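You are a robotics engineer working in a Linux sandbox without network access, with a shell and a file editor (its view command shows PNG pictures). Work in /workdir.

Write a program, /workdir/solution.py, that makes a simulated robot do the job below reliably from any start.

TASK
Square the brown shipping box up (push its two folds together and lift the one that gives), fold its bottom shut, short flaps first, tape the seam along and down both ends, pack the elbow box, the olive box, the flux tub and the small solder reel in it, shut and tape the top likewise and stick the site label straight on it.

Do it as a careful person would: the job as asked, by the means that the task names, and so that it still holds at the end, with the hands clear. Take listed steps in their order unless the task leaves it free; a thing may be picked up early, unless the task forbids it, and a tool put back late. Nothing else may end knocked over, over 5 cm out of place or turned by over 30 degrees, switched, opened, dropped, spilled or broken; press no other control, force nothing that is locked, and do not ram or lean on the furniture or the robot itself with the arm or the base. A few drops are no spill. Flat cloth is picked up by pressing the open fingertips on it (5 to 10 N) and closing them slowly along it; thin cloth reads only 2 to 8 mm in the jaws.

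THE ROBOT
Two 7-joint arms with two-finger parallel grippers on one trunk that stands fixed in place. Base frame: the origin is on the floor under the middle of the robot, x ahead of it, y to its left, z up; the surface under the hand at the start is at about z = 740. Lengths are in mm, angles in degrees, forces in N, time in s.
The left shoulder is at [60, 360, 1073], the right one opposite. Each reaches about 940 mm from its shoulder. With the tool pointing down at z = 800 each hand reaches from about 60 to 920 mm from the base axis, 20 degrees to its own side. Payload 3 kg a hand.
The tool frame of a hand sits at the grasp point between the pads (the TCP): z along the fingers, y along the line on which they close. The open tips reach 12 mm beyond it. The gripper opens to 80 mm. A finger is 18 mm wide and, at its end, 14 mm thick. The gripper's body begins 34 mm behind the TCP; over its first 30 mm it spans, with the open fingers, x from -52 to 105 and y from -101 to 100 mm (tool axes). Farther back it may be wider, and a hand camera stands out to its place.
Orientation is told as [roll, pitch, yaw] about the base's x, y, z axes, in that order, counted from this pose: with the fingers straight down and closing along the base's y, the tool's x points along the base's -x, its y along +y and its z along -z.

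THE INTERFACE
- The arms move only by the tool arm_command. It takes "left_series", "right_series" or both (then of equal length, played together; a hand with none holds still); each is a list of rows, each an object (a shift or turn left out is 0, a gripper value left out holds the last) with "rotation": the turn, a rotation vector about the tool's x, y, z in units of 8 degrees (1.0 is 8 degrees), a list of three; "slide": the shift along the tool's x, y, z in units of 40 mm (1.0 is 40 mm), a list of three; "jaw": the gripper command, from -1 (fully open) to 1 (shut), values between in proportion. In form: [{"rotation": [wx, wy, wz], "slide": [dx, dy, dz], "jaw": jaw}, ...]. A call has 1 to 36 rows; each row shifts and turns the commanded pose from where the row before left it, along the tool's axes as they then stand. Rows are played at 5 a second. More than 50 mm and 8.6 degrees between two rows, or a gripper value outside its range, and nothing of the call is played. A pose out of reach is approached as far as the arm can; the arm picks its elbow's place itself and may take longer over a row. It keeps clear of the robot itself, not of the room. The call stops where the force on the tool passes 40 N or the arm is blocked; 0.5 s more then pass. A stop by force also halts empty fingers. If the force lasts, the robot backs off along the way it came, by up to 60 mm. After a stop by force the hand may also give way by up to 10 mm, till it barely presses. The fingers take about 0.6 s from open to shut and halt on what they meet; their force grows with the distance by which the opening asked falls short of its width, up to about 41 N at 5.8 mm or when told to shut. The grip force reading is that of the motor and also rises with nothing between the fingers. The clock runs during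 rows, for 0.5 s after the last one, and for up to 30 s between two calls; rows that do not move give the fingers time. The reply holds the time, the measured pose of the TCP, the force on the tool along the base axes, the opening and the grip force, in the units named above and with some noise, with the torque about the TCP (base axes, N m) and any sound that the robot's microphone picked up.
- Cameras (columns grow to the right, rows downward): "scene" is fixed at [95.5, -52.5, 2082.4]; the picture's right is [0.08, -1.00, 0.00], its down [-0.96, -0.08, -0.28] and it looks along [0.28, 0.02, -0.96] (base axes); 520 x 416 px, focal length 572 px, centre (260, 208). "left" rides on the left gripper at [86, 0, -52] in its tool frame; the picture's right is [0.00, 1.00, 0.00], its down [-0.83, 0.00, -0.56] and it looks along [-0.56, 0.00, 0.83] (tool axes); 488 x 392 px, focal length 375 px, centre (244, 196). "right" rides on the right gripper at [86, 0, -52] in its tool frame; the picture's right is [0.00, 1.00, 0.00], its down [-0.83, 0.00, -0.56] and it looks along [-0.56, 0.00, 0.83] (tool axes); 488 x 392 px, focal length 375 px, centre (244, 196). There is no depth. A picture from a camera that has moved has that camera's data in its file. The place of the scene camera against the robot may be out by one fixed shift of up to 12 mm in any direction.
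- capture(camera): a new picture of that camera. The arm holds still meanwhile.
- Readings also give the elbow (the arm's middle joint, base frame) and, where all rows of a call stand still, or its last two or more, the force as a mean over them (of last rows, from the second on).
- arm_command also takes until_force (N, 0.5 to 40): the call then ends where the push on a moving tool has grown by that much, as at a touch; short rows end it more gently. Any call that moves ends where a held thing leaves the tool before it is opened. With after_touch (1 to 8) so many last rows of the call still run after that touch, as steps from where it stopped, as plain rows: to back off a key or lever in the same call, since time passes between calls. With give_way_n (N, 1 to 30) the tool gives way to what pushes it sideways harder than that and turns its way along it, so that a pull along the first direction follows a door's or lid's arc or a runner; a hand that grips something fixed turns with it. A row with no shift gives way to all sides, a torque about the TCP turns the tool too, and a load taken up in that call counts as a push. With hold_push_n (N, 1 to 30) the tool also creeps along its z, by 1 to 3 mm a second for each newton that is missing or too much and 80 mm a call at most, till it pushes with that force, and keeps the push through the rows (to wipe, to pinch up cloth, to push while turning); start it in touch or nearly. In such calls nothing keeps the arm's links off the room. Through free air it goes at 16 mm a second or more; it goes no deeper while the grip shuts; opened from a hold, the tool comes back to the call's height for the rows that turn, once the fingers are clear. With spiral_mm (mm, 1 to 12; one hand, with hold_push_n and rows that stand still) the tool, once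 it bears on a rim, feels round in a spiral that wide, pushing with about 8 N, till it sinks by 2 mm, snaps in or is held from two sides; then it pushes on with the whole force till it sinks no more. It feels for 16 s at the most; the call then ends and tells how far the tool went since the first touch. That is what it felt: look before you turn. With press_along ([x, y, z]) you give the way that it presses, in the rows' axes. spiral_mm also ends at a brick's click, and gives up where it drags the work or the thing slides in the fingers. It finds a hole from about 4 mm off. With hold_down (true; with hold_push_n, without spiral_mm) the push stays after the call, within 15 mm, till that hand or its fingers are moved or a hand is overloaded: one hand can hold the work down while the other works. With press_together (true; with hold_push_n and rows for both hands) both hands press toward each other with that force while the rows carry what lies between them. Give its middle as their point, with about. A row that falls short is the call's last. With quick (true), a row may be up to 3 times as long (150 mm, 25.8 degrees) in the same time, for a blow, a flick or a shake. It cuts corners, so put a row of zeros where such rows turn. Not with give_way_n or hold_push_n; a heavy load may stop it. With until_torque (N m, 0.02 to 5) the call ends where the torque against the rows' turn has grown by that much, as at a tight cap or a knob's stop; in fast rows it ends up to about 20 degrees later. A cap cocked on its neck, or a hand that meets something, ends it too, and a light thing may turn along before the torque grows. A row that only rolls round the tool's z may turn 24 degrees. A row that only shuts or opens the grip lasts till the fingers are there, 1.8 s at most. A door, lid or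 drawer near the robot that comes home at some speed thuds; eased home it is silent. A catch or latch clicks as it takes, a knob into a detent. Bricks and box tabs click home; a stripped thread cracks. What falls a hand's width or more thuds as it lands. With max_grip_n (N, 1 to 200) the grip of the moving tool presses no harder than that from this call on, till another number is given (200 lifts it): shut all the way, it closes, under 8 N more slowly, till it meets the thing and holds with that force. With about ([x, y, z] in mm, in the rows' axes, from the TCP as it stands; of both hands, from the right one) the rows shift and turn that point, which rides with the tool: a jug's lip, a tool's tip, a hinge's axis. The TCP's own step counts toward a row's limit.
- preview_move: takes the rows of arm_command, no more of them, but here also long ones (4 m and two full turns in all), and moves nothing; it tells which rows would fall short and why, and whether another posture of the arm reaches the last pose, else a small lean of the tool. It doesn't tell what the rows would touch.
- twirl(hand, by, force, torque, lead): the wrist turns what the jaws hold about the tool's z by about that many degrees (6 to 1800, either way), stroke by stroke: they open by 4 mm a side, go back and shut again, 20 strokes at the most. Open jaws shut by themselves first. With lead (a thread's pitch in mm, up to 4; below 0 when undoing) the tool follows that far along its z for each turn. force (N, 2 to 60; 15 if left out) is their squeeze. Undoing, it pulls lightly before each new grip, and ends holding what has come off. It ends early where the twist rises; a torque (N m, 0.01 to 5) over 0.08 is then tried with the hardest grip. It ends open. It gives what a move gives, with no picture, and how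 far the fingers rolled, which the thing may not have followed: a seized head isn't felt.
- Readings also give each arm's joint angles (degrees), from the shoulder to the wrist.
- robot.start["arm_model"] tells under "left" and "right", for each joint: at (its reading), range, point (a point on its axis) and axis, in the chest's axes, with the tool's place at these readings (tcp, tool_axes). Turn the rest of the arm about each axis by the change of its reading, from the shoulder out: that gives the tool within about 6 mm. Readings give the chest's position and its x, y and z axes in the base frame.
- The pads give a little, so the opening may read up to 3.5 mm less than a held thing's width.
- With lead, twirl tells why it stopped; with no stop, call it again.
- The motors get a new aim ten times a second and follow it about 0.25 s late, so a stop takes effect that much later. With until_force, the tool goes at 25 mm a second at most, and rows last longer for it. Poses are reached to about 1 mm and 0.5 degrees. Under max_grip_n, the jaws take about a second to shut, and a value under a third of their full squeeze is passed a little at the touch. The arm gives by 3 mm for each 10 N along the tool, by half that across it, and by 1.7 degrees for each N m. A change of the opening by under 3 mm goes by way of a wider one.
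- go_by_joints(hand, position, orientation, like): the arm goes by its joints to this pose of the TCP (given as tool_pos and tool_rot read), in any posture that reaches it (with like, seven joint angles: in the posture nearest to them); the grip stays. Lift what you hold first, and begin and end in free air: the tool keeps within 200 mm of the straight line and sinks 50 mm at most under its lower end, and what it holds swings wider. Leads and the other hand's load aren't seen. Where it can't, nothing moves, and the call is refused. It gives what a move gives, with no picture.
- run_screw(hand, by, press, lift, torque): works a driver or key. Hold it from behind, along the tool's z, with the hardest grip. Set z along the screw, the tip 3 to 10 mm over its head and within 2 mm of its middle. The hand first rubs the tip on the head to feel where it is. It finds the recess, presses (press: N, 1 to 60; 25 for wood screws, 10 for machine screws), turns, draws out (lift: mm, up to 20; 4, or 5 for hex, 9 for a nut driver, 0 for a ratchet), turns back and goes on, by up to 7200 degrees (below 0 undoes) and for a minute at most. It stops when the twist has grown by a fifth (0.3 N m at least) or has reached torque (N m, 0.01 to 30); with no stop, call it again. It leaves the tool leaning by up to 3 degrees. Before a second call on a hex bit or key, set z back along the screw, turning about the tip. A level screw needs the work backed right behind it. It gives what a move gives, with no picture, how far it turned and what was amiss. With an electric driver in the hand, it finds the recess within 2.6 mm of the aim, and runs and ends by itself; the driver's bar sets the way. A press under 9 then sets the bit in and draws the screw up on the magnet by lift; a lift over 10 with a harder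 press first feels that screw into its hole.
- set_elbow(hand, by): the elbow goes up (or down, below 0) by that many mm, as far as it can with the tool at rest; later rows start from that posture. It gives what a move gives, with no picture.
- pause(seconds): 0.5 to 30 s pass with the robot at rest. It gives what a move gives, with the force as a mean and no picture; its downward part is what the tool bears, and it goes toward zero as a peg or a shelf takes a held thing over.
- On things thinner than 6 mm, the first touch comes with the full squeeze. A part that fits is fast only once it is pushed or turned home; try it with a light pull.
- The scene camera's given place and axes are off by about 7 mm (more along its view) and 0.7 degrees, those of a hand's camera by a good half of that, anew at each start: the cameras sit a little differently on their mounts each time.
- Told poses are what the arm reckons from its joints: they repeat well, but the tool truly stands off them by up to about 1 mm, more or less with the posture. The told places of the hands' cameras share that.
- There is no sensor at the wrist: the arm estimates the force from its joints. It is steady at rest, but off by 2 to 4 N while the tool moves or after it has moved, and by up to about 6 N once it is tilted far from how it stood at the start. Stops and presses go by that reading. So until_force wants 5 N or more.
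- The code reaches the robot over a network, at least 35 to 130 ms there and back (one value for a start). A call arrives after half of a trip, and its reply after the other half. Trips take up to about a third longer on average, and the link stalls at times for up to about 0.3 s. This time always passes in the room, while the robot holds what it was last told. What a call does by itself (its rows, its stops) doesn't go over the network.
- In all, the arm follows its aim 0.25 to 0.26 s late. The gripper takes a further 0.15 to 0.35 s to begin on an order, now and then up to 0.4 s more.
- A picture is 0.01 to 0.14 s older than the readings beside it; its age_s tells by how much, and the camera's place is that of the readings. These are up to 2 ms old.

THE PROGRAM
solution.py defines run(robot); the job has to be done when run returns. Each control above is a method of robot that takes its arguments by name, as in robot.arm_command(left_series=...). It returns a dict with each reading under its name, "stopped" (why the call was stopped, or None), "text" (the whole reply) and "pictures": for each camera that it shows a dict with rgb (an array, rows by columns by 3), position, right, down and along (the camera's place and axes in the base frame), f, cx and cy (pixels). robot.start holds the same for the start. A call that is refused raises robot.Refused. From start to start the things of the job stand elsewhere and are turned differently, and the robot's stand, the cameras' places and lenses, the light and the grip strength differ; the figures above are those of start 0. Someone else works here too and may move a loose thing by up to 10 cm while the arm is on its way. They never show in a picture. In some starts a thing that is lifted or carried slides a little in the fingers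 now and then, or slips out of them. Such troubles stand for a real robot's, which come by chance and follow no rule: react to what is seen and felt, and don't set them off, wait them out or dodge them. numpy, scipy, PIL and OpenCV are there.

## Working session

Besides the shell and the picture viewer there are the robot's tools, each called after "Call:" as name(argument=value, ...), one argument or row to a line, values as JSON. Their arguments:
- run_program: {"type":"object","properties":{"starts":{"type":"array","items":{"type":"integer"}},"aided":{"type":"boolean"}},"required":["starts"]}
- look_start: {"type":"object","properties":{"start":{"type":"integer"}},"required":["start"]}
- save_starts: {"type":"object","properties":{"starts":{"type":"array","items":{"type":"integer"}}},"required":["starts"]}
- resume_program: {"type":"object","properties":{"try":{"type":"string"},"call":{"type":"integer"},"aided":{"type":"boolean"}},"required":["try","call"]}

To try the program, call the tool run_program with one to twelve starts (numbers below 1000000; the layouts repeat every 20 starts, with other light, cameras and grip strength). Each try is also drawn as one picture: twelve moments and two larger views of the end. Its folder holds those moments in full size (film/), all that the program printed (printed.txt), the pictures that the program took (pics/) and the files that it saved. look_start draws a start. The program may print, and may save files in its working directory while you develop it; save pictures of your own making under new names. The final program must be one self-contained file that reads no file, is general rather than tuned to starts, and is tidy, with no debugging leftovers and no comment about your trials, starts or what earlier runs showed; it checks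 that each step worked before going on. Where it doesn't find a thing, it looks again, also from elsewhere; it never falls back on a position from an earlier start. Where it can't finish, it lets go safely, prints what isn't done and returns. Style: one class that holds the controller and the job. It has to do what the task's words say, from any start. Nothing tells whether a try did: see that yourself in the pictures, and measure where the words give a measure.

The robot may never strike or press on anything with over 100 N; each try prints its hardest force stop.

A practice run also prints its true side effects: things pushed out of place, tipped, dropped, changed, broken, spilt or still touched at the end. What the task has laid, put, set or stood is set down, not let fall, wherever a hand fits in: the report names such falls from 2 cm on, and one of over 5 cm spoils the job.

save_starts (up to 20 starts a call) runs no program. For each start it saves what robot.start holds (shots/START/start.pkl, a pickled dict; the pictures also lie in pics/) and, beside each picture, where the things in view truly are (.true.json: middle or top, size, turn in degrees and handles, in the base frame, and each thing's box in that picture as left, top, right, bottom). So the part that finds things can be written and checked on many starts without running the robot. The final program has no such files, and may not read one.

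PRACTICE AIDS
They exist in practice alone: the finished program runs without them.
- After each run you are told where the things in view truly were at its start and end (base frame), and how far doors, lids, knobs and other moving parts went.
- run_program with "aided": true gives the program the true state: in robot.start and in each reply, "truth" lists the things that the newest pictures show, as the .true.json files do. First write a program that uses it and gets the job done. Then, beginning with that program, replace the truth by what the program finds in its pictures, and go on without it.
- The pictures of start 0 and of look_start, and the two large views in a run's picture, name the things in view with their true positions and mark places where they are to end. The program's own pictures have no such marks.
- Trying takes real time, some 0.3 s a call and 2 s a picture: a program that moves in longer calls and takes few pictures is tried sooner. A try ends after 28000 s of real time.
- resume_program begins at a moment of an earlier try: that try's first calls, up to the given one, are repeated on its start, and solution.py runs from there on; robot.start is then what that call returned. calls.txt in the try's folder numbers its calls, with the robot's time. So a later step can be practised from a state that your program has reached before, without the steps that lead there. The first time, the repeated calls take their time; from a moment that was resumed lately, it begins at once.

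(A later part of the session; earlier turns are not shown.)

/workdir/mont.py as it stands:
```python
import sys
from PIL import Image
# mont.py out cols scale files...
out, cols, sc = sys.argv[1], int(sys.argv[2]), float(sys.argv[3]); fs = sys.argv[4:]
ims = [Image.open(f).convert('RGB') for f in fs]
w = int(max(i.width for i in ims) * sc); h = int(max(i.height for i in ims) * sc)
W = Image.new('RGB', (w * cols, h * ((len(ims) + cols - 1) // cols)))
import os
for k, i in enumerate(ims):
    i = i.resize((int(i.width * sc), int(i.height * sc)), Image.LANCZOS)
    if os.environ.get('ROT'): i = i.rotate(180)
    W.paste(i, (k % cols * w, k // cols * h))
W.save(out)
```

Call:
run_program(
  starts=[187,188,189,190,191,192,193,194,195,196,197,198],
)

```text
start 187: the program ran to its end; ended at 977 s after 394 calls; force stops 0; side effects: none; picture: runs/140_start187/film.png
truly, at the start (base frame, mm): elbow box middle [401.0, 276.0, 764.0], turned -23.0 degrees; brown shipping box inside top [419.0, -178.0, 828.0], turned -64.0 degrees; olive box middle [456.0, 155.0, 760.0], turned -23.0 degrees; flux tub middle [493.0, 237.0, 764.0], turned -23.0 degrees; small solder reel middle [362.0, 194.0, 759.0], turned -23.0 degrees; site label middle [638.0, 89.0, 815.0], turned -62.0 degrees; brown shipping box back top flap middle [618.0, -270.0, 752.0], turned to 0.0 degrees (shut 90.0, open 0.0); brown shipping box back wall middle [534.0, -311.0, 752.0], turned to 178.0 degrees (shut 90.0, open 0.0); shipping box leaflet middle [831.0, -236.0, 873.0], turned -83.0 degrees; label feeder middle [661.0, 101.0, 777.0], turned -62.0 degrees; brown shipping box front top flap middle [544.0, -117.0, 742.0], turned to 0.0 degrees (shut 90.0, open 0.0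); brown shipping box left top flap middle [525.0, -87.0, 749.0], turned to 0.0 degrees (shut 90.0, open 0.0); brown shipping box back bottom flap middle [449.0, -352.0, 752.0], turned to 0.0 degrees (shut 90.0, open 0.0); brown shipping box right bottom flap middle [468.0, -382.0, 745.0], turned to -0.0 degrees (shut 90.0, open 0.0); brown shipping box left wall middle [444.0, -127.0, 749.0], turned to 2.0 degrees (shut 90.0, open 0.0); order tray middle [425.0, 217.0, 746.0], turned -23.0 degrees
truly, at the end (base frame, mm): brown shipping box middle [579.0, -172.0, 792.0], turned -90.0 degrees; site label middle [446.0, -153.0, 845.0], turned 179.0 degrees; red tape gun middle [497.0, -558.0, 769.0], turned 13.0 degrees; brown shipping box right top flap middle [493.0, -250.0, 839.0], turned to 90.0 degrees (shut 90.0, open 0.0); brown shipping box right wall middle [493.0, -293.0, 792.0], turned to 91.3 degrees (shut 90.0, open 0.0); order tray middle [426.0, 217.0, 746.0], turned -22.0 degrees
truly, parts that move: brown shipping box back top flap turns from 90 (shut) to 0 (open) degrees: 0 at the start, -42.9 to 90.3 on the way, 90.2 at the end; brown shipping box back wall turns from 90 (shut) to 0 (open) degrees: 178 at the start, 48.7 to 178 on the way, 88.7 at the end; brown shipping box front top flap turns from 90 (shut) to 0 (open) degrees: 0 at the start, -42.6 to 90.3 on the way, 90.2 at the end; brown shipping box left top flap turns from 90 (shut) to 0 (open) degrees: 0 at the start, 0 to 150.9 on the way, 91.4 at the end; brown shipping box back bottom flap turns from 90 (shut) to 0 (open) degrees: 0 at the start, 0 to 90.3 on the way, 90 at the end; brown shipping box right bottom flap turns from 90 (shut) to 0 (open) degrees: -0 at the start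, -0 to 149.9 on the way, 89.7 at the end; brown shipping box left wall turns from 90 (shut) to 0 (open) degrees: 2 at the start, 2 to 131.3 on the way, 91.3 at the end; brown shipping box right wall turns from 90 (shut) to 0 (open) degrees: 2 at the start, 2 to 131.3 on the way, 91.3 at the end
DONE

start 188: the program ran to its end; ended at 982 s after 387 calls; force stops 0; side effects: none; picture: runs/140_start188/film.png
truly, at the start (base frame, mm): elbow box middle [491.0, 230.0, 764.0], turned -85.0 degrees; brown shipping box inside top [433.0, -124.0, 828.0], turned -80.0 degrees; olive box middle [411.0, 125.0, 760.0], turned -85.0 degrees; flux tub middle [501.0, 131.0, 764.0], turned -85.0 degrees; small solder reel middle [401.0, 227.0, 759.0], turned -85.0 degrees; site label middle [628.0, 160.0, 815.0], turned -104.0 degrees; brown shipping box back wall middle [507.0, -283.0, 752.0], turned to 178.0 degrees (shut 90.0, open 0.0); brown shipping box back top flap middle [599.0, -267.0, 752.0], turned to 0.0 degrees (shut 90.0, open 0.0); brown shipping box front top flap middle [570.0, -100.0, 742.0], turned to 0.0 degrees (shut 90.0, open 0.0); brown shipping box back bottom flap middle [415.0, -300.0, 752.0], turned to 0.0 degrees (shut 90.0, open 0.0); brown shipping box left wall middle [471.0, -82.0, 749.0], turned to 2.0 degrees (shut 90.0, open 0.0); brown shipping box left top flap middle [560.0, -66.0, 749.0], turned to 0.0 degrees (shut 90.0, open 0.0); label feeder middle [653.0, 154.0, 777.0], turned -104.0 degrees; brown shipping box front bottom flap middle [385.0, -133.0, 742.0], turned to 0.0 degrees (shut 90.0, open 0.0); order tray middle [451.0, 181.0, 746.0], turned -85.0 degrees; brown shipping box left bottom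 flap middle [383.0, -97.0, 749.0], turned to 0.0 degrees (shut 90.0, open 0.0)
truly, at the end (base frame, mm): brown shipping box middle [579.0, -161.0, 792.0], turned -90.0 degrees; site label middle [450.0, -161.0, 845.0], turned 179.0 degrees; red tape gun middle [477.0, -483.0, 769.0], turned -26.0 degrees; brown shipping box right top flap middle [493.0, -237.0, 839.0], turned to 90.0 degrees (shut 90.0, open 0.0); brown shipping box right wall middle [492.0, -281.0, 792.0], turned to 91.3 degrees (shut 90.0, open 0.0); order tray middle [451.0, 181.0, 746.0], turned -85.0 degrees
truly, parts that move: brown shipping box back wall turns from 90 (shut) to 0 (open) degrees: 178 at the start, 49.1 to 178 on the way, 88.7 at the end; brown shipping box back top flap turns from 90 (shut) to 0 (open) degrees: 0 at the start, -41.7 to 90.3 on the way, 90.2 at the end; brown shipping box front top flap turns from 90 (shut) to 0 (open) degrees: 0 at the start, -42.6 to 90.3 on the way, 90.1 at the end; brown shipping box back bottom flap turns from 90 (shut) to 0 (open) degrees: 0 at the start, 0 to 90.3 on the way, 90 at the end; brown shipping box left wall turns from 90 (shut) to 0 (open) degrees: 2 at the start, 2 to 130.9 on the way, 91.3 at the end; brown shipping box left top flap turns from 90 (shut) to 0 (open) degrees: 0 at the start, 0 to 147.5 on the way, 90 at the end; brown shipping box front bottom flap turns from 90 (shut) to 0 (open) degrees: 0 at the start, 0 to 90.4 on the way, 90 at the end; brown shipping box left bottom flap turns from 90 (shut) to 0 (open) degrees: 0 at the start, 0 to 150.1 on the way, 89.7 at the end
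DONE

start 189: the program ran to its end; ended at 1013 s after 406 calls; force stops 1, the hardest at 40 N; side effects: none; picture: runs/140_start189/film.png
truly, at the start (base frame, mm): elbow box middle [450.0, 225.0, 764.0], turned -90.0 degrees; brown shipping box inside top [400.0, -85.0, 828.0], turned -90.0 degrees; olive box middle [360.0, 128.0, 760.0], turned -90.0 degrees; flux tub middle [450.0, 125.0, 764.0], turned -90.0 degrees; small solder reel middle [360.0, 230.0, 759.0], turned -90.0 degrees; site label middle [589.0, 140.0, 815.0], turned -90.0 degrees; brown shipping box front top flap middle [539.0, -85.0, 742.0], turned to 0.0 degrees (shut 90.0, open 0.0); brown shipping box back top flap middle [539.0, -255.0, 752.0], turned to 0.0 degrees (shut 90.0, open 0.0); brown shipping box left top flap middle [535.0, -50.0, 749.0], turned to 0.0 degrees (shut 90.0, open 0.0); brown shipping box back wall middle [445.0, -255.0, 752.0], turned to 178.0 degrees (shut 90.0, open 0.0); label feeder middle [615.0, 140.0, 777.0], turned -90.0 degrees; brown shipping box left wall middle [445.0, -50.0, 749.0], turned to 2.0 degrees (shut 90.0, open 0.0); brown shipping box right top flap middle [535.0, -290.0, 745.0], turned to -0.0 degrees (shut 90.0, open 0.0); shipping box leaflet middle [815.0, -170.0, 873.0], turned -90.0 degrees; brown shipping box right wall middle [445.0, -290.0, 745.0], turned to 2.0 degrees (shut 90.0, open 0.0); brown shipping box front bottom flap middle [351.0, -85.0, 742.0], turned to 0.0 degrees (shut 90.0, open 0.0)
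truly, at the end (base frame, mm): brown shipping box middle [596.0, -146.0, 792.0], turned -92.0 degrees; site label middle [468.0, -142.0, 845.0], turned 177.0 degrees; red tape gun middle [459.0, -492.0, 769.0], turned 1.0 degrees; brown shipping box right top flap middle [508.0, -219.0, 839.0], turned to 90.0 degrees (shut 90.0, open 0.0); order tray middle [405.0, 180.0, 746.0], turned -90.0 degrees; brown shipping box right wall middle [505.0, -262.0, 792.0], turned to 91.6 degrees (shut 90.0, open 0.0); label feeder middle [615.0, 140.0, 777.0], turned -90.0 degrees
truly, parts that move: brown shipping box front top flap turns from 90 (shut) to 0 (open) degrees: 0 at the start, -43.8 to 90.3 on the way, 90.1 at the end; brown shipping box back top flap turns from 90 (shut) to 0 (open) degrees: 0 at the start, -42.9 to 90.3 on the way, 90.2 at the end; brown shipping box left top flap turns from 90 (shut) to 0 (open) degrees: 0 at the start, 0 to 147.3 on the way, 90 at the end; brown shipping box back wall turns from 90 (shut) to 0 (open) degrees: 178 at the start, 49.3 to 178 on the way, 88.4 at the end; brown shipping box left wall turns from 90 (shut) to 0 (open) degrees: 2 at the start, 2 to 130.7 on the way, 91.6 at the end; brown shipping box right top flap turns from 90 (shut) to 0 (open) degrees: -0 at the start, -0 to 146.9 on the way, 90 at the end; brown shipping box right wall turns from 90 (shut) to 0 (open) degrees: 2 at the start, 2 to 130.7 on the way, 91.6 at the end; brown shipping box front bottom flap turns from 90 (shut) to 0 (open) degrees: 0 at the start, 0 to 90.3 on the way, 90 at the end
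DONE

start 190: the program ran to its end; ended at 998 s after 406 calls; force stops 0; side effects: none; picture: runs/140_start190/film.png
truly, at the start (base frame, mm): elbow box middle [432.0, 214.0, 764.0], turned 78.0 degrees; brown shipping box inside top [414.0, -96.0, 828.0], turned -72.0 degrees; olive box middle [539.0, 291.0, 760.0], turned 78.0 degrees; flux tub middle [452.0, 312.0, 764.0], turned 78.0 degrees; small solder reel middle [519.0, 191.0, 759.0], turned 78.0 degrees; site label middle [669.0, 223.0, 815.0], turned -74.0 degrees; brown shipping box back top flap middle [598.0, -215.0, 752.0], turned to 0.0 degrees (shut 90.0, open 0.0); brown shipping box back wall middle [509.0, -244.0, 752.0], turned to 178.0 degrees (shut 90.0, open 0.0); brown shipping box front top flap middle [546.0, -53.0, 742.0], turned to 0.0 degrees (shut 90.0, open 0.0); brown shipping box left top flap middle [531.0, -21.0, 749.0], turned to 0.0 degrees (shut 90.0, open 0.0); order tray middle [485.0, 249.0, 746.0], turned 78.0 degrees; brown shipping box back bottom flap middle [419.0, -273.0, 752.0], turned to 0.0 degrees (shut 90.0, open 0.0); shipping box leaflet middle [893.0, -82.0, 873.0], turned -90.0 degrees; brown shipping box left wall middle [445.0, -49.0, 749.0], turned to 2.0 degrees (shut 90.0, open 0.0); red tape gun middle [563.0, -465.0, 769.0], turned -19.0 degrees; brown shipping box front bottom flap middle [367.0, -111.0, 742.0], turned to 0.0 degrees (shut 90.0, open 0.0)
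truly, at the end (base frame, mm): brown shipping box middle [583.0, -155.0, 792.0], turned -86.0 degrees; site label middle [454.0, -168.0, 845.0], turned -176.0 degrees; red tape gun middle [562.0, -463.0, 769.0], turned -19.0 degrees; brown shipping box right top flap middle [502.0, -238.0, 839.0], turned to 89.9 degrees (shut 90.0, open 0.0); order tray middle [485.0, 249.0, 746.0], turned 78.0 degrees; brown shipping box right wall middle [504.0, -281.0, 792.0], turned to 90.8 degrees (shut 90.0, open 0.0)
truly, parts that move: brown shipping box back top flap turns from 90 (shut) to 0 (open) degrees: 0 at the start, -42.2 to 90.3 on the way, 90.2 at the end; brown shipping box back wall turns from 90 (shut) to 0 (open) degrees: 178 at the start, 49.3 to 178 on the way, 89.2 at the end; brown shipping box front top flap turns from 90 (shut) to 0 (open) degrees: 0 at the start, -43.4 to 90.3 on the way, 90.2 at the end; brown shipping box left top flap turns from 90 (shut) to 0 (open) degrees: 0 at the start, 0 to 149.8 on the way, 90.8 at the end; brown shipping box back bottom flap turns from 90 (shut) to 0 (open) degrees: 0 at the start, 0 to 90.3 on the way, 90 at the end; brown shipping box left wall turns from 90 (shut) to 0 (open) degrees: 2 at the start, 2 to 130.7 on the way, 90.8 at the end; brown shipping box front bottom flap turns from 90 (shut) to 0 (open) degrees: 0 at the start, 0 to 90.3 on the way, 90 at the end; brown shipping box right bottom flap turns from 90 (shut) to 0 (open) degrees: -0 at the start, -0 to 149.2 on the way, 89.7 at the end
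DONE

start 191: the program ran to its end; ended at 968 s after 388 calls; force stops 0; side effects: none; picture: runs/140_start191/film.png
truly, at the start (base frame, mm): elbow box middle [444.0, 267.0, 764.0], turned -168.0 degrees; brown shipping box inside top [425.0, -90.0, 828.0], turned -86.0 degrees; olive box middle [330.0, 334.0, 760.0], turned -168.0 degrees; flux tub middle [346.0, 246.0, 764.0], turned -168.0 degrees; small solder reel middle [429.0, 356.0, 759.0], turned -168.0 degrees; site label middle [614.0, 183.0, 815.0], turned -96.0 degrees; brown shipping box left wall middle [466.0, -51.0, 749.0], turned to 2.0 degrees (shut 90.0, open 0.0); brown shipping box left top flap middle [556.0, -44.0, 749.0], turned to 0.0 degrees (shut 90.0, open 0.0); brown shipping box front top flap middle [563.0, -79.0, 742.0], turned to 0.0 degrees (shut 90.0, open 0.0); brown shipping box left bottom flap middle [377.0, -58.0, 749.0], turned to 0.0 degrees (shut 90.0, open 0.0); brown shipping box front bottom flap middle [375.0, -93.0, 742.0], turned to 0.0 degrees (shut 90.0, open 0.0); brown shipping box back wall middle [482.0, -255.0, 752.0], turned to 178.0 degrees (shut 90.0, open 0.0); brown shipping box back top flap middle [576.0, -248.0, 752.0], turned to 0.0 degrees (shut 90.0, open 0.0); brown shipping box back bottom flap middle [389.0, -263.0, 752.0], turned to 0.0 degrees (shut 90.0, open 0.0); order tray middle [390.0, 301.0, 746.0], turned -168.0 degrees; label feeder middle [639.0, 180.0, 777.0], turned -96.0 degrees
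truly, at the end (base frame, mm): brown shipping box middle [577.0, -160.0, 792.0], turned -90.0 degrees; site label middle [449.0, -159.0, 845.0], turned 180.0 degrees; red tape gun middle [515.0, -443.0, 769.0], turned 3.0 degrees; brown shipping box right top flap middle [491.0, -237.0, 839.0], turned to 90.0 degrees (shut 90.0, open 0.0); order tray middle [390.0, 301.0, 746.0], turned -168.0 degrees; brown shipping box right wall middle [490.0, -280.0, 792.0], turned to 90.8 degrees (shut 90.0, open 0.0); label feeder middle [639.0, 180.0, 777.0], turned -96.0 degrees
truly, parts that move: brown shipping box left wall turns from 90 (shut) to 0 (open) degrees: 2 at the start, 2 to 131.2 on the way, 90.8 at the end; brown shipping box left top flap turns from 90 (shut) to 0 (open) degrees: 0 at the start, 0 to 148.6 on the way, 90 at the end; brown shipping box front top flap turns from 90 (shut) to 0 (open) degrees: 0 at the start, -44.1 to 90.3 on the way, 90.1 at the end; brown shipping box left bottom flap turns from 90 (shut) to 0 (open) degrees: 0 at the start, 0 to 150.2 on the way, 89.7 at the end; brown shipping box front bottom flap turns from 90 (shut) to 0 (open) degrees: 0 at the start, 0 to 90.4 on the way, 90 at the end; brown shipping box back wall turns from 90 (shut) to 0 (open) degrees: 178 at the start, 48.8 to 178 on the way, 89.2 at the end; brown shipping box back top flap turns from 90 (shut) to 0 (open) degrees: 0 at the start, -42.8 to 90.3 on the way, 90.2 at the end; brown shipping box back bottom flap turns from 90 (shut) to 0 (open) degrees: 0 at the start, 0 to 90.3 on the way, 90 at the end
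DONE

start 192: the program ran to its end; ended at 964 s after 386 calls; force stops 0; side effects: none; picture: runs/140_start192/film.png
truly, at the start (base frame, mm): elbow box middle [516.0, 337.0, 764.0], turned -102.0 degrees; brown shipping box inside top [423.0, -89.0, 828.0], turned -102.0 degrees; olive box middle [408.0, 260.0, 760.0], turned -102.0 degrees; flux tub middle [496.0, 239.0, 764.0], turned -102.0 degrees; small solder reel middle [429.0, 360.0, 759.0], turned -102.0 degrees; site label middle [675.0, 148.0, 815.0], turned -63.0 degrees; brown shipping box left top flap middle [562.0, -82.0, 749.0], turned to 0.0 degrees (shut 90.0, open 0.0); brown shipping box front top flap middle [558.0, -117.0, 742.0], turned to 0.0 degrees (shut 90.0, open 0.0); shipping box leaflet middle [886.0, -171.0, 873.0], turned -101.0 degrees; brown shipping box back top flap middle [523.0, -284.0, 752.0], turned to 0.0 degrees (shut 90.0, open 0.0); brown shipping box left wall middle [474.0, -64.0, 749.0], turned to 2.0 degrees (shut 90.0, open 0.0); order tray middle [463.0, 302.0, 746.0], turned -102.0 degrees; brown shipping box back wall middle [431.0, -264.0, 752.0], turned to 178.0 degrees (shut 90.0, open 0.0); brown shipping box left bottom flap middle [386.0, -45.0, 749.0], turned to 0.0 degrees (shut 90.0, open 0.0); brown shipping box front bottom flap middle [375.0, -79.0, 742.0], turned to 0.0 degrees (shut 90.0, open 0.0); label feeder middle [698.0, 159.0, 777.0], turned -63.0 degrees
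truly, at the end (base frame, mm): brown shipping box middle [576.0, -160.0, 792.0], turned -89.0 degrees; site label middle [448.0, -159.0, 845.0], turned -180.0 degrees; red tape gun middle [494.0, -500.0, 769.0], turned 26.0 degrees; order tray middle [463.0, 302.0, 746.0], turned -102.0 degrees; brown shipping box right top flap middle [492.0, -237.0, 839.0], turned to 90.0 degrees (shut 90.0, open 0.0); brown shipping box right wall middle [491.0, -280.0, 792.0], turned to 91.5 degrees (shut 90.0, open 0.0)
truly, parts that move: brown shipping box left top flap turns from 90 (shut) to 0 (open) degrees: 0 at the start, 0 to 145.9 on the way, 90 at the end; brown shipping box front top flap turns from 90 (shut) to 0 (open) degrees: 0 at the start, -42.8 to 90.3 on the way, 90.1 at the end; brown shipping box back top flap turns from 90 (shut) to 0 (open) degrees: 0 at the start, -42.3 to 90.3 on the way, 90.2 at the end; brown shipping box left wall turns from 90 (shut) to 0 (open) degrees: 2 at the start, 2 to 129.9 on the way, 91.5 at the end; brown shipping box back wall turns from 90 (shut) to 0 (open) degrees: 178 at the start, 50.1 to 178 on the way, 88.5 at the end; brown shipping box left bottom flap turns from 90 (shut) to 0 (open) degrees: 0 at the start, 0 to 149.2 on the way, 89.7 at the end; brown shipping box front bottom flap turns from 90 (shut) to 0 (open) degrees: 0 at the start, 0 to 90.3 on the way, 90 at the end; brown shipping box back bottom flap turns from 90 (shut) to 0 (open) degrees: 0 at the start, 0 to 90.3 on the way, 90 at the end
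DONE

start 193: the program ran to its end; ended at 973 s after 372 calls; force stops 0; side effects: none; picture: runs/140_start193/film.png
truly, at the start (base frame, mm): brown shipping box middle [510.0, -95.0, 742.0], turned -114.0 degrees; elbow box middle [429.0, 324.0, 764.0], turned -24.0 degrees; brown shipping box inside top [469.0, -77.0, 828.0], turned -114.0 degrees; olive box middle [482.0, 203.0, 760.0], turned -24.0 degrees; flux tub middle [521.0, 284.0, 764.0], turned -24.0 degrees; small solder reel middle [388.0, 244.0, 759.0], turned -24.0 degrees; site label middle [649.0, 174.0, 815.0], turned -96.0 degrees; order tray middle [452.0, 265.0, 746.0], turned -24.0 degrees; brown shipping box left bottom flap middle [443.0, -26.0, 749.0], turned to 0.0 degrees (shut 90.0, open 0.0); brown shipping box front bottom flap middle [425.0, -56.0, 742.0], turned to 0.0 degrees (shut 90.0, open 0.0); label feeder middle [675.0, 171.0, 777.0], turned -96.0 degrees; brown shipping box left wall middle [525.0, -63.0, 749.0], turned to 2.0 degrees (shut 90.0, open 0.0); brown shipping box back bottom flap middle [354.0, -211.0, 752.0], turned to 0.0 degrees (shut 90.0, open 0.0); brown shipping box back wall middle [440.0, -250.0, 752.0], turned to 178.0 degrees (shut 90.0, open 0.0); brown shipping box left top flap middle [606.0, -101.0, 749.0], turned to 0.0 degrees (shut 90.0, open 0.0); brown shipping box front top flap middle [595.0, -134.0, 742.0], turned to 0.0 degrees (shut 90.0, open 0.0)
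truly, at the end (base frame, mm): brown shipping box middle [576.0, -160.0, 792.0], turned -90.0 degrees; site label middle [446.0, -163.0, 845.0], turned 179.0 degrees; red tape gun middle [536.0, -515.0, 769.0], turned -19.0 degrees; brown shipping box right top flap middle [488.0, -239.0, 839.0], turned to 89.9 degrees (shut 90.0, open 0.0); order tray middle [452.0, 265.0, 746.0], turned -24.0 degrees; brown shipping box right wall middle [488.0, -282.0, 792.0], turned to 89.4 degrees (shut 90.0, open 0.0)
truly, parts that move: brown shipping box left bottom flap turns from 90 (shut) to 0 (open) degrees: 0 at the start, 0 to 147.3 on the way, 89.7 at the end; brown shipping box front bottom flap turns from 90 (shut) to 0 (open) degrees: 0 at the start, 0 to 90.4 on the way, 90 at the end; brown shipping box left wall turns from 90 (shut) to 0 (open) degrees: 2 at the start, 2 to 130.8 on the way, 89.4 at the end; brown shipping box back bottom flap turns from 90 (shut) to 0 (open) degrees: 0 at the start, 0 to 90.3 on the way, 90 at the end; brown shipping box back wall turns from 90 (shut) to 0 (open) degrees: 178 at the start, 49.2 to 178 on the way, 90.6 at the end; brown shipping box left top flap turns from 90 (shut) to 0 (open) degrees: 0 at the start, 0 to 145.3 on the way, 89.9 at the end; brown shipping box front top flap turns from 90 (shut) to 0 (open) degrees: 0 at the start, -43.5 to 90.3 on the way, 90.1 at the end; brown shipping box back top flap turns from 90 (shut) to 0 (open) degrees: 0 at the start, -42.6 to 90.3 on the way, 90.2 at the end
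DONE

start 194: the program ran to its end; ended at 961 s after 377 calls; force stops 0; side effects: none; picture: runs/140_start194/film.png
truly, at the start (base frame, mm): elbow box middle [438.0, 371.0, 764.0], turned -73.0 degrees; brown shipping box inside top [375.0, -33.0, 828.0], turned -92.0 degrees; olive box middle [382.0, 251.0, 760.0], turned -73.0 degrees; flux tub middle [468.0, 275.0, 764.0], turned -73.0 degrees; small solder reel middle [351.0, 348.0, 759.0], turned -73.0 degrees; site label middle [599.0, 202.0, 815.0], turned -101.0 degrees; label feeder middle [625.0, 197.0, 777.0], turned -101.0 degrees; order tray middle [409.0, 314.0, 746.0], turned -73.0 degrees; brown shipping box back top flap middle [508.0, -207.0, 752.0], turned to 0.0 degrees (shut 90.0, open 0.0); shipping box leaflet middle [868.0, 5.0, 873.0], turned -101.0 degrees; brown shipping box front top flap middle [513.0, -37.0, 742.0], turned to 0.0 degrees (shut 90.0, open 0.0); brown shipping box left top flap middle [510.0, -2.0, 749.0], turned to 0.0 degrees (shut 90.0, open 0.0); brown shipping box back wall middle [414.0, -204.0, 752.0], turned to 178.0 degrees (shut 90.0, open 0.0); brown shipping box left wall middle [420.0, 1.0, 749.0], turned to 2.0 degrees (shut 90.0, open 0.0); black van tray middle [615.0, 705.0, 755.0], turned -90.0 degrees
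truly, at the end (base frame, mm): brown shipping box middle [582.0, -156.0, 792.0], turned -86.0 degrees; site label middle [452.0, -169.0, 845.0], turned -176.0 degrees; red tape gun middle [495.0, -486.0, 769.0], turned -17.0 degrees; brown shipping box right top flap middle [502.0, -239.0, 839.0], turned to 90.0 degrees (shut 90.0, open 0.0); order tray middle [409.0, 314.0, 746.0], turned -73.0 degrees; brown shipping box right wall middle [504.0, -282.0, 792.0], turned to 91.1 degrees (shut 90.0, open 0.0); label feeder middle [625.0, 197.0, 777.0], turned -101.0 degrees
truly, parts that move: brown shipping box back top flap turns from 90 (shut) to 0 (open) degrees: 0 at the start, -42.8 to 90.3 on the way, 90.2 at the end; brown shipping box front top flap turns from 90 (shut) to 0 (open) degrees: 0 at the start, -43.1 to 90.3 on the way, 90.1 at the end; brown shipping box left top flap turns from 90 (shut) to 0 (open) degrees: 0 at the start, 0 to 147.4 on the way, 90 at the end; brown shipping box back wall turns from 90 (shut) to 0 (open) degrees: 178 at the start, 49.6 to 178 on the way, 88.9 at the end; brown shipping box left wall turns from 90 (shut) to 0 (open) degrees: 2 at the start, 2 to 130.4 on the way, 91.1 at the end; brown shipping box right wall turns from 90 (shut) to 0 (open) degrees: 2 at the start, 2 to 130.4 on the way, 91.1 at the end; brown shipping box right top flap turns from 90 (shut) to 0 (open) degrees: -0 at the start, -0 to 146.3 on the way, 90 at the end; brown shipping box right bottom flap turns from 90 (shut) to 0 (open) degrees: -0 at the start, -0 to 150.4 on the way, 89.7 at the end
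DONE

start 195: the program ran to its end; ended at 961 s after 386 calls; force stops 0; side effects: none; picture: runs/140_start195/film.png
truly, at the start (base frame, mm): elbow box middle [422.0, 160.0, 764.0], turned -82.0 degrees; brown shipping box inside top [418.0, -193.0, 828.0], turned -104.0 degrees; olive box middle [345.0, 52.0, 760.0], turned -82.0 degrees; flux tub middle [435.0, 61.0, 764.0], turned -82.0 degrees; small solder reel middle [332.0, 153.0, 759.0], turned -82.0 degrees; site label middle [615.0, 90.0, 815.0], turned -119.0 degrees; brown shipping box left top flap middle [557.0, -191.0, 749.0], turned to 0.0 degrees (shut 90.0, open 0.0); brown shipping box front top flap middle [553.0, -226.0, 742.0], turned to 0.0 degrees (shut 90.0, open 0.0); shipping box leaflet middle [813.0, -293.0, 873.0], turned -84.0 degrees; brown shipping box back top flap middle [511.0, -391.0, 752.0], turned to 0.0 degrees (shut 90.0, open 0.0); brown shipping box left wall middle [470.0, -169.0, 749.0], turned to 2.0 degrees (shut 90.0, open 0.0); label feeder middle [638.0, 78.0, 777.0], turned -119.0 degrees; brown shipping box right top flap middle [499.0, -424.0, 745.0], turned to -0.0 degrees (shut 90.0, open 0.0); brown shipping box back wall middle [420.0, -368.0, 752.0], turned to 178.0 degrees (shut 90.0, open 0.0); brown shipping box right wall middle [412.0, -403.0, 745.0], turned to 2.0 degrees (shut 90.0, open 0.0); brown shipping box left bottom flap middle [383.0, -148.0, 749.0], turned to 0.0 degrees (shut 90.0, open 0.0)
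truly, at the end (base frame, mm): brown shipping box middle [575.0, -171.0, 792.0], turned -90.0 degrees; site label middle [445.0, -169.0, 845.0], turned 179.0 degrees; red tape gun middle [460.0, -581.0, 769.0], turned -2.0 degrees; brown shipping box right top flap middle [489.0, -247.0, 839.0], turned to 90.0 degrees (shut 90.0, open 0.0); brown shipping box right wall middle [488.0, -291.0, 792.0], turned to 91.4 degrees (shut 90.0, open 0.0)
truly, parts that move: brown shipping box left top flap turns from 90 (shut) to 0 (open) degrees: 0 at the start, 0 to 148.3 on the way, 90 at the end; brown shipping box front top flap turns from 90 (shut) to 0 (open) degrees: 0 at the start, -43.4 to 90.3 on the way, 90.1 at the end; brown shipping box back top flap turns from 90 (shut) to 0 (open) degrees: 0 at the start, -42.4 to 90.3 on the way, 90.2 at the end; brown shipping box left wall turns from 90 (shut) to 0 (open) degrees: 2 at the start, 2 to 131.4 on the way, 91.4 at the end; brown shipping box right top flap turns from 90 (shut) to 0 (open) degrees: -0 at the start, -0 to 147.5 on the way, 90 at the end; brown shipping box back wall turns from 90 (shut) to 0 (open) degrees: 178 at the start, 48.6 to 178 on the way, 88.6 at the end; brown shipping box right wall turns from 90 (shut) to 0 (open) degrees: 2 at the start, 2 to 131.4 on the way, 91.4 at the end; brown shipping box left bottom flap turns from 90 (shut) to 0 (open) degrees: 0 at the start, 0 to 148.4 on the way, 89.7 at the end
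DONE

start 196: the program ran to its end; ended at 1470 s after 605 calls; force stops 0; side effects: none; picture: runs/140_start196/film.png
truly, at the start (base frame, mm): elbow box middle [466.0, 238.0, 764.0], turned -93.0 degrees; brown shipping box inside top [468.0, -204.0, 828.0], turned -63.0 degrees; olive box middle [371.0, 147.0, 760.0], turned -93.0 degrees; flux tub middle [460.0, 138.0, 764.0], turned -93.0 degrees; small solder reel middle [376.0, 248.0, 759.0], turned -93.0 degrees; site label middle [664.0, 73.0, 815.0], turned -75.0 degrees; brown shipping box back top flap middle [669.0, -292.0, 752.0], turned to 0.0 degrees (shut 90.0, open 0.0); brown shipping box back wall middle [585.0, -335.0, 752.0], turned to 178.0 degrees (shut 90.0, open 0.0); brown shipping box front top flap middle [591.0, -141.0, 742.0], turned to 0.0 degrees (shut 90.0, open 0.0); brown shipping box left top flap middle [572.0, -112.0, 749.0], turned to 0.0 degrees (shut 90.0, open 0.0); brown shipping box left wall middle [492.0, -153.0, 749.0], turned to 2.0 degrees (shut 90.0, open 0.0); shipping box leaflet middle [915.0, -257.0, 873.0], turned -100.0 degrees; label feeder middle [689.0, 80.0, 777.0], turned -75.0 degrees; brown shipping box back bottom flap middle [502.0, -378.0, 752.0], turned to 0.0 degrees (shut 90.0, open 0.0); order tray middle [418.0, 196.0, 746.0], turned -93.0 degrees; brown shipping box right bottom flap middle [522.0, -408.0, 745.0], turned to -0.0 degrees (shut 90.0, open 0.0)
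truly, at the end (base frame, mm): brown shipping box middle [574.0, -153.0, 792.0], turned -92.0 degrees; site label middle [446.0, -146.0, 845.0], turned 177.0 degrees; brown shipping box right top flap middle [486.0, -227.0, 839.0], turned to 90.0 degrees (shut 90.0, open 0.0); red tape gun middle [584.0, -580.0, 769.0], turned -15.0 degrees; order tray middle [418.0, 196.0, 746.0], turned -93.0 degrees; brown shipping box right wall middle [483.0, -270.0, 792.0], turned to 91.5 degrees (shut 90.0, open 0.0)
truly, parts that move: brown shipping box back top flap turns from 90 (shut) to 0 (open) degrees: 0 at the start, -42.3 to 90.3 on the way, 90.2 at the end; brown shipping box back wall turns from 90 (shut) to 0 (open) degrees: 178 at the start, 48 to 178 on the way, 88.5 at the end; brown shipping box front top flap turns from 90 (shut) to 0 (open) degrees: 0 at the start, -43.6 to 90.3 on the way, 89.9 at the end; brown shipping box left top flap turns from 90 (shut) to 0 (open) degrees: 0 at the start, 0 to 150.6 on the way, 91.1 at the end; brown shipping box left wall turns from 90 (shut) to 0 (open) degrees: 2 at the start, 2 to 132 on the way, 91.5 at the end; brown shipping box back bottom flap turns from 90 (shut) to 0 (open) degrees: 0 at the start, 0 to 90.3 on the way, 90 at the end; brown shipping box right bottom flap turns from 90 (shut) to 0 (open) degrees: -0 at the start, -0 to 150.4 on the way, 89.7 at the end; brown shipping box right wall turns from 90 (shut) to 0 (open) degrees: 2 at the start, 2 to 132 on the way, 91.5 at the end
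TROUBLE [86] what was held slipped out of the fingers tape_bottom:1394 tape:1386 take_gun:1106 tip_gun_up:1000
TROUBLE [305] what was held slipped out of the fingers tape_top:1399 tape:1386 take_gun:1112
TROUBLE [409] the tape does not run the whole way tape_top:1399 tape:1391
TROUBLE [462] the tape does not stick tape_top:1399 tape:1387 run_tape:1308 start_tape:1258
DONE

start 197: the program ran to its end; ended at 481 s after 231 calls; force stops 1, the hardest at 40 N; side effects: none; picture: runs/140_start197/film.png
truly, at the start (base frame, mm): elbow box middle [359.0, 72.0, 764.0], turned 91.0 degrees; brown shipping box inside top [400.0, -135.0, 828.0], turned -90.0 degrees; olive box middle [448.0, 170.0, 760.0], turned 91.0 degrees; flux tub middle [358.0, 172.0, 764.0], turned 91.0 degrees; small solder reel middle [449.0, 68.0, 759.0], turned 91.0 degrees; site label middle [589.0, 90.0, 815.0], turned -90.0 degrees; label feeder middle [615.0, 90.0, 777.0], turned -90.0 degrees; shipping box leaflet middle [815.0, -220.0, 873.0], turned -90.0 degrees; brown shipping box back top flap middle [539.0, -305.0, 752.0], turned to 0.0 degrees (shut 90.0, open 0.0); brown shipping box front top flap middle [539.0, -135.0, 742.0], turned to 0.0 degrees (shut 90.0, open 0.0); brown shipping box left top flap middle [535.0, -100.0, 749.0], turned to 0.0 degrees (shut 90.0, open 0.0); brown shipping box back wall middle [445.0, -305.0, 752.0], turned to 178.0 degrees (shut 90.0, open 0.0); brown shipping box left wall middle [445.0, -100.0, 749.0], turned to 2.0 degrees (shut 90.0, open 0.0); order tray middle [404.0, 117.0, 746.0], turned 91.0 degrees; brown shipping box back bottom flap middle [351.0, -305.0, 752.0], turned to 0.0 degrees (shut 90.0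, open 0.0); brown shipping box front bottom flap middle [351.0, -135.0, 742.0], turned to 0.0 degrees (shut 90.0, open 0.0)
truly, at the end (base frame, mm): brown shipping box middle [401.0, -152.0, 876.0], turned -94.0 degrees; elbow box middle [359.0, 72.0, 764.0], turned 91.0 degrees; brown shipping box inside top [488.0, -158.0, 921.0], turned -94.0 degrees; olive box middle [448.0, 170.0, 760.0], turned 91.0 degrees; flux tub middle [358.0, 172.0, 764.0], turned 91.0 degrees; small solder reel middle [449.0, 68.0, 759.0], turned 91.0 degrees; site label middle [589.0, 90.0, 815.0], turned -90.0 degrees; red tape gun middle [478.0, -454.0, 827.0], turned -109.0 degrees; brown shipping box right bottom flap middle [482.0, -234.0, 923.0], turned to 90.2 degrees (shut 90.0, open 0.0); brown shipping box right wall middle [480.0, -277.0, 876.0], turned to 91.3 degrees (shut 90.0, open 0.0); brown shipping box front bottom flap middle [444.0, -155.0, 927.0], turned to 90.3 degrees (shut 90.0, open 0.0); brown shipping box back bottom flap middle [532.0, -156.0, 927.0], turned to 90.2 degrees (shut 90.0, open 0.0); brown shipping box right top flap middle [480.0, -277.0, 787.0], turned to 0.0 degrees (shut 90.0, open 0.0); brown shipping box left wall middle [496.0, -34.0, 876.0], turned to 91.3 degrees (shut 90.0, open 0.0); brown shipping box left bottom flap middle [494.0, -77.0, 923.0], turned to 90.5 degrees (shut 90.0, open 0.0); order tray middle [404.0, 117.0, 746.0], turned 91.0 degrees
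truly, parts that move: brown shipping box back top flap turns from 90 (shut) to 0 (open) degrees: 0 at the start, -0.7 to 1.1 on the way, 0.9 at the end; brown shipping box front top flap turns from 90 (shut) to 0 (open) degrees: 0 at the start, 0 to 3.5 on the way, 1.3 at the end; brown shipping box left top flap turns from 90 (shut) to 0 (open) degrees: 0 at the start, 0 to 0 on the way, -0 at the end; brown shipping box back wall turns from 90 (shut) to 0 (open) degrees: 178 at the start, 48.7 to 178 on the way, 88.7 at the end; brown shipping box left wall turns from 90 (shut) to 0 (open) degrees: 2 at the start, 2 to 131.3 on the way, 91.3 at the end; brown shipping box back bottom flap turns from 90 (shut) to 0 (open) degrees: 0 at the start, 0 to 90.3 on the way, 90.2 at the end; brown shipping box front bottom flap turns from 90 (shut) to 0 (open) degrees: 0 at the start, 0 to 90.3 on the way, 90.3 at the end; brown shipping box right wall turns from 90 (shut) to 0 (open) degrees: 2 at the start, 2 to 131.3 on the way, 91.3 at the end
TROUBLE [139] stopped in row 22 (left hand): the force on the tool passed its limit at 40 N (the readings are from after the tape_bottom:1394 tape:1387 run_tape:1317 end_tape:1292
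TROUBLE [172] the tape gun was not found tape_bottom:1394 tape:1380 recover_gun:1052 find_gun:616 find:1713 find:595
TROUBLE [199] the tape gun was not found tape_bottom:1394 tape:1380 recover_gun:1052 find_gun:616 find:1713 find:595
TROUBLE [226] the tape gun was not found tape_bottom:1394 tape:1380 recover_gun:1052 find_gun:616 find:1713 find:595
GAVE UP tape its bottom

start 198: the program ran to its end; ended at 1164 s after 493 calls; force stops 0; side effects: none; picture: runs/140_start198/film.png
truly, at the start (base frame, mm): brown shipping box middle [519.0, -36.0, 742.0], turned -75.0 degrees; elbow box middle [500.0, 262.0, 764.0], turned -157.0 degrees; brown shipping box inside top [475.0, -47.0, 828.0], turned -75.0 degrees; olive box middle [376.0, 308.0, 760.0], turned -157.0 degrees; flux tub middle [407.0, 224.0, 764.0], turned -157.0 degrees; small solder reel middle [470.0, 347.0, 759.0], turned -157.0 degrees; site label middle [671.0, 218.0, 815.0], turned -86.0 degrees; order tray middle [441.0, 287.0, 746.0], turned -157.0 degrees; brown shipping box left bottom flap middle [423.0, -25.0, 749.0], turned to 0.0 degrees (shut 90.0, open 0.0); brown shipping box front bottom flap middle [428.0, -60.0, 742.0], turned to 0.0 degrees (shut 90.0, open 0.0); brown shipping box left wall middle [510.0, -2.0, 749.0], turned to 2.0 degrees (shut 90.0, open 0.0); label feeder middle [697.0, 220.0, 777.0], turned -86.0 degrees; brown shipping box back bottom flap middle [470.0, -224.0, 752.0], turned to 0.0 degrees (shut 90.0, open 0.0); brown shipping box left top flap middle [597.0, 21.0, 749.0], turned to 0.0 degrees (shut 90.0, open 0.0); brown shipping box back wall middle [561.0, -200.0, 752.0], turned to 178.0 degrees (shut 90.0, open 0.0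); brown shipping box front top flap middle [609.0, -12.0, 742.0], turned to 0.0 degrees (shut 90.0, open 0.0)
truly, at the end (base frame, mm): brown shipping box middle [575.0, -159.0, 792.0], turned -90.0 degrees; site label middle [446.0, -159.0, 845.0], turned 179.0 degrees; order tray middle [441.0, 287.0, 746.0], turned -157.0 degrees; brown shipping box right top flap middle [488.0, -236.0, 839.0], turned to 90.0 degrees (shut 90.0, open 0.0); red tape gun middle [596.0, -475.0, 769.0], turned 6.0 degrees; brown shipping box right wall middle [487.0, -279.0, 792.0], turned to 90.7 degrees (shut 90.0, open 0.0)
truly, parts that move: brown shipping box left bottom flap turns from 90 (shut) to 0 (open) degrees: 0 at the start, 0 to 149.4 on the way, 89.7 at the end; brown shipping box front bottom flap turns from 90 (shut) to 0 (open) degrees: 0 at the start, 0 to 90.4 on the way, 90 at the end; brown shipping box left wall turns from 90 (shut) to 0 (open) degrees: 2 at the start, 2 to 130.3 on the way, 90.7 at the end; brown shipping box back bottom flap turns from 90 (shut) to 0 (open) degrees: 0 at the start, 0 to 90.3 on the way, 90 at the end; brown shipping box left top flap turns from 90 (shut) to 0 (open) degrees: 0 at the start, 0 to 151.3 on the way, 91.7 at the end; brown shipping box back wall turns from 90 (shut) to 0 (open) degrees: 178 at the start, 49.7 to 178 on the way, 89.3 at the end; brown shipping box front top flap turns from 90 (shut) to 0 (open) degrees: 0 at the start, -43.3 to 90.3 on the way, 90.2 at the end; brown shipping box right bottom flap turns from 90 (shut) to 0 (open) degrees: -0 at the start, -0 to 151.5 on the way, 89.7 at the end
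TROUBLE [373] the tape does not run the whole way tape_top:1399 tape:1391
DONE
```

```bash
cd /workdir && awk '/^== 4/,0' runs/140_start197/log.txt | grep -v swing | cut -c1-175 | head -52 | tail -42; grep -B3 -A3 "STOP.*limit" runs/140_start189/log.txt | cut -c1-220
```

```text
[89] found box [ 491.  -154.7   -3.7] 0
[91] found tape gun [ 465.7 -566.1    0.3] 0
[94 still_there:1725] still match 0.70 gain 0.10 [ 4.4 -0.9  0. ]
[100 take_gun:1109] STOP stopped in row 9 (right hand): touch [ 450.8  300.4 1149.1] [ 539.1 -582.6 1020.7]
[102 sight_gun:1718] gun reach 268.1 [-18.9  32.5 265.9] grip 20.8
[107 run_tape:1303] roller [-161.1   40. ] [-161.    41.9    1.6] 21.9 [ 0.  -0.5 -3.4] [-0.2  0.4  0.3] 
[111 sight_gun:1718] gun reach None [-17.9  32.5 266.3] grip 21.2
[111 sight_seam:1720] seam [-6.   0.4  0. ] true None [ 485.1 -154.3   -3.7]
[112 start_tape:1250] roller [-146.1  -45.     3. ] [-145.6  -45.2    1.5] 22.0 [-0.7  1.1 -3.2] [ 0.5  0.8 15.3] 
[113 jab_left_wall:1224] roller [-128.1  -45.     3. ] [-129.5  -45.3    1.1] 22.0 [-1.9  0.7 -1.4] [-0.5  0.8 14.4] rip
[114 start_tape:1260] roller [-128.1  -10.     3. ] [-129.4  -10.     0.9] 22.0 [ 0.6  0.7 -3.9] [ 0.1  0.5 14.5] 
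[115 jab_left_wall:1224] roller [-128.1  -10.     3. ] [-127.9   -9.7    1.8] 22.2 [-0.2  1.3 -3.4] [ 1.3  0.5 14.1] rip
[116 start_tape:1266] roller [-132.1   30. ] [-131.2   29.7    1. ] 22.0 [-0.2 -0.6 -4.7] [ 1.2  0.7 14.6] 
[117 start_tape:1268] roller [-106.1   24. ] [-105.4   24.3    0.9] 22.0 [ 0.1 -0.7 -3. ] [ 1.   0.9 15. ] 
[118 start_tape:1270] roller [-106.1   21. ] [-105.    21.6    0.7] 22.0 [-1.1  0.  -3.3] [ 1.   0.8 14.8] 
[119 start_tape:1270] roller [-106.1   18. ] [-105.4   18.6    0.6] 22.0 [-0.5  1.5 -2.7] [ 1.   0.9 14.8] 
[120 start_tape:1270] roller [-106.1   15. ] [-105.4   15.2    0.5] 22.0 [ 0.9  1.9 -1.9] [ 1.   0.9 14.8] 
[121 start_tape:1270] roller [-106.1   12. ] [-104.7   12.2    0.5] 22.0 [ 0.6  0.3 -3.1] [ 0.8  1.2 14.8] 
[122 start_tape:1270] roller [-106.1    9. ] [-104.4   11.6    0.4] 22.0 [-0.3  0.4  3. ] [ 1.   1.  14.4] rip
[123 start_tape:1270] roller [-106.1    6. ] [-104.9   11.3    0.7] 22.0 [-0.8 -0.4  9.6] [ 1.1  0.4 13.7] 
[125 tape_seam:1279] roller [ 60.   7. -15.] [56.9 12.9  1. ] 22.0 [-0.4  2.1  5.8] [ 0.   0.  -0.1] rip, rip, rip, rip
[126 tape_seam:1281] roller [113.6   6.  -18. ] [108.3  11.6   1.3] 22.2 [-0.7  2.   6.3] [-0.4 -0.5  0.7] rip
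[129 end_tape:1286] roller [142.1  11.  -18. ] [143.5  11.6   1. ] 22.0 [-0.4  0.1 -3.4] [-0.8  0.3 12.6] rip
[130 end_tape:1287] roller [146.1   2.  -82. ] [145.6   1.9   0.1] 23.0 [ 1.1  2.  -1.4] [-1.7  0.4 14.6] 
[131 bear_on_wall:1739]    wall (-12, 2) [151.2 -14.9] pry 3.3 [ 1.3  2.6 -0.6] 
[132 bear_on_wall:1739]    wall (-28, 3) [148.5 -27.3] pry 3.3 [0.7 1.3 0.3] 
[133 bear_on_wall:1739]    wall (-28, 3) [147.8 -35.5] pry 5.0 [ 0.2  0.  -1.9] 
[134 bear_on_wall:1739]    wall (-28, 3) [147.1 -32.6] pry 6.4 [-0.7  2.4 -1.8] 
[135 bear_on_wall:1739]    wall (-28, 3) [147.9 -35.3] pry 8.1 [ 2.1  3.1 -0.7] 
[136 bear_on_wall:1739]    wall (-28, 3) [146.3 -33.1] pry 9.2 [-1.1  3.1 -2.9] rip
[137 bear_on_wall:1739]    wall (-47.0, 2) [147.3 -52.9] pry 10.6 [ 1.1  2.6 -1.5] 
[138 bear_on_wall:1739]    wall (-47.0, 2) [148.  -51.7] pry 11.7 [ 0.6  2.8 -3.1] rip
[139 end_tape:1292] heard: snap, thud
[139 end_tape:1292] STOP stopped in row 22 (left hand): the force on the tool passed its limit at 40 N (the readings are from after the [491.2 -71.3 944.1] [ 465.8 -461.7 1093
TROUBLE [139] stopped in row 22 (left hand): the force on the tool passed its limit at 40 N (the readings are from after the tape_bottom:1394 tape:1387 run_tape:1317 end_tape:
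[152] found box [ 489.  -152.4   -3.8] 1
TROUBLE [172] the tape gun was not found tape_bottom:1394 tape:1380 recover_gun:1052 find_gun:616 find:1713 find:595
[179] found box [ 489.3 -152.4   -3.4] 1
TROUBLE [199] the tape gun was not found tape_bottom:1394 tape:1380 recover_gun:1052 find_gun:616 find:1713 find:595
[206] found box [ 488.7 -152.7   -3.6] 1
TROUBLE [226] the tape gun was not found tape_bottom:1394 tape:1380 recover_gun:1052 find_gun:616 find:1713 find:595
GAVE UP tape its bottom
[366] found box [ 510.6 -139.9   -2.4] 0
[369] found label [588.1 140.9   0.5] 0
[372 swing:1708] swing right [ 27.  -4.   2. 119.   0.  65.  29.] [  26.   -9.    9.  138.  -85.   28. -162.]
[375 grip:279] STOP stopped in row 1 (right hand): the force on the tool passed its limit at 40 N (the readings are from after the [ 401.   480.3 1149.1] [538.7 139.9 836.6]
== 15 press the label down (call 382)
[384 check_label:1733] label [ 469.1 -141.9   -2.8] [ 510.6 -139.9   -2.4] None
[386 press_label:1621] STOP stopped in row 8 (right hand): touch [ 400.9  480.3 1149.1] [ 468.7 -141.1  857.4]
```

```bash
cd /workdir && P=runs/140_start197/pics && python3 mont.py v/a.png 4 0.7 $(ls $P/*_right.png | tail -33 | head -8)
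```

```text
(no output)
```

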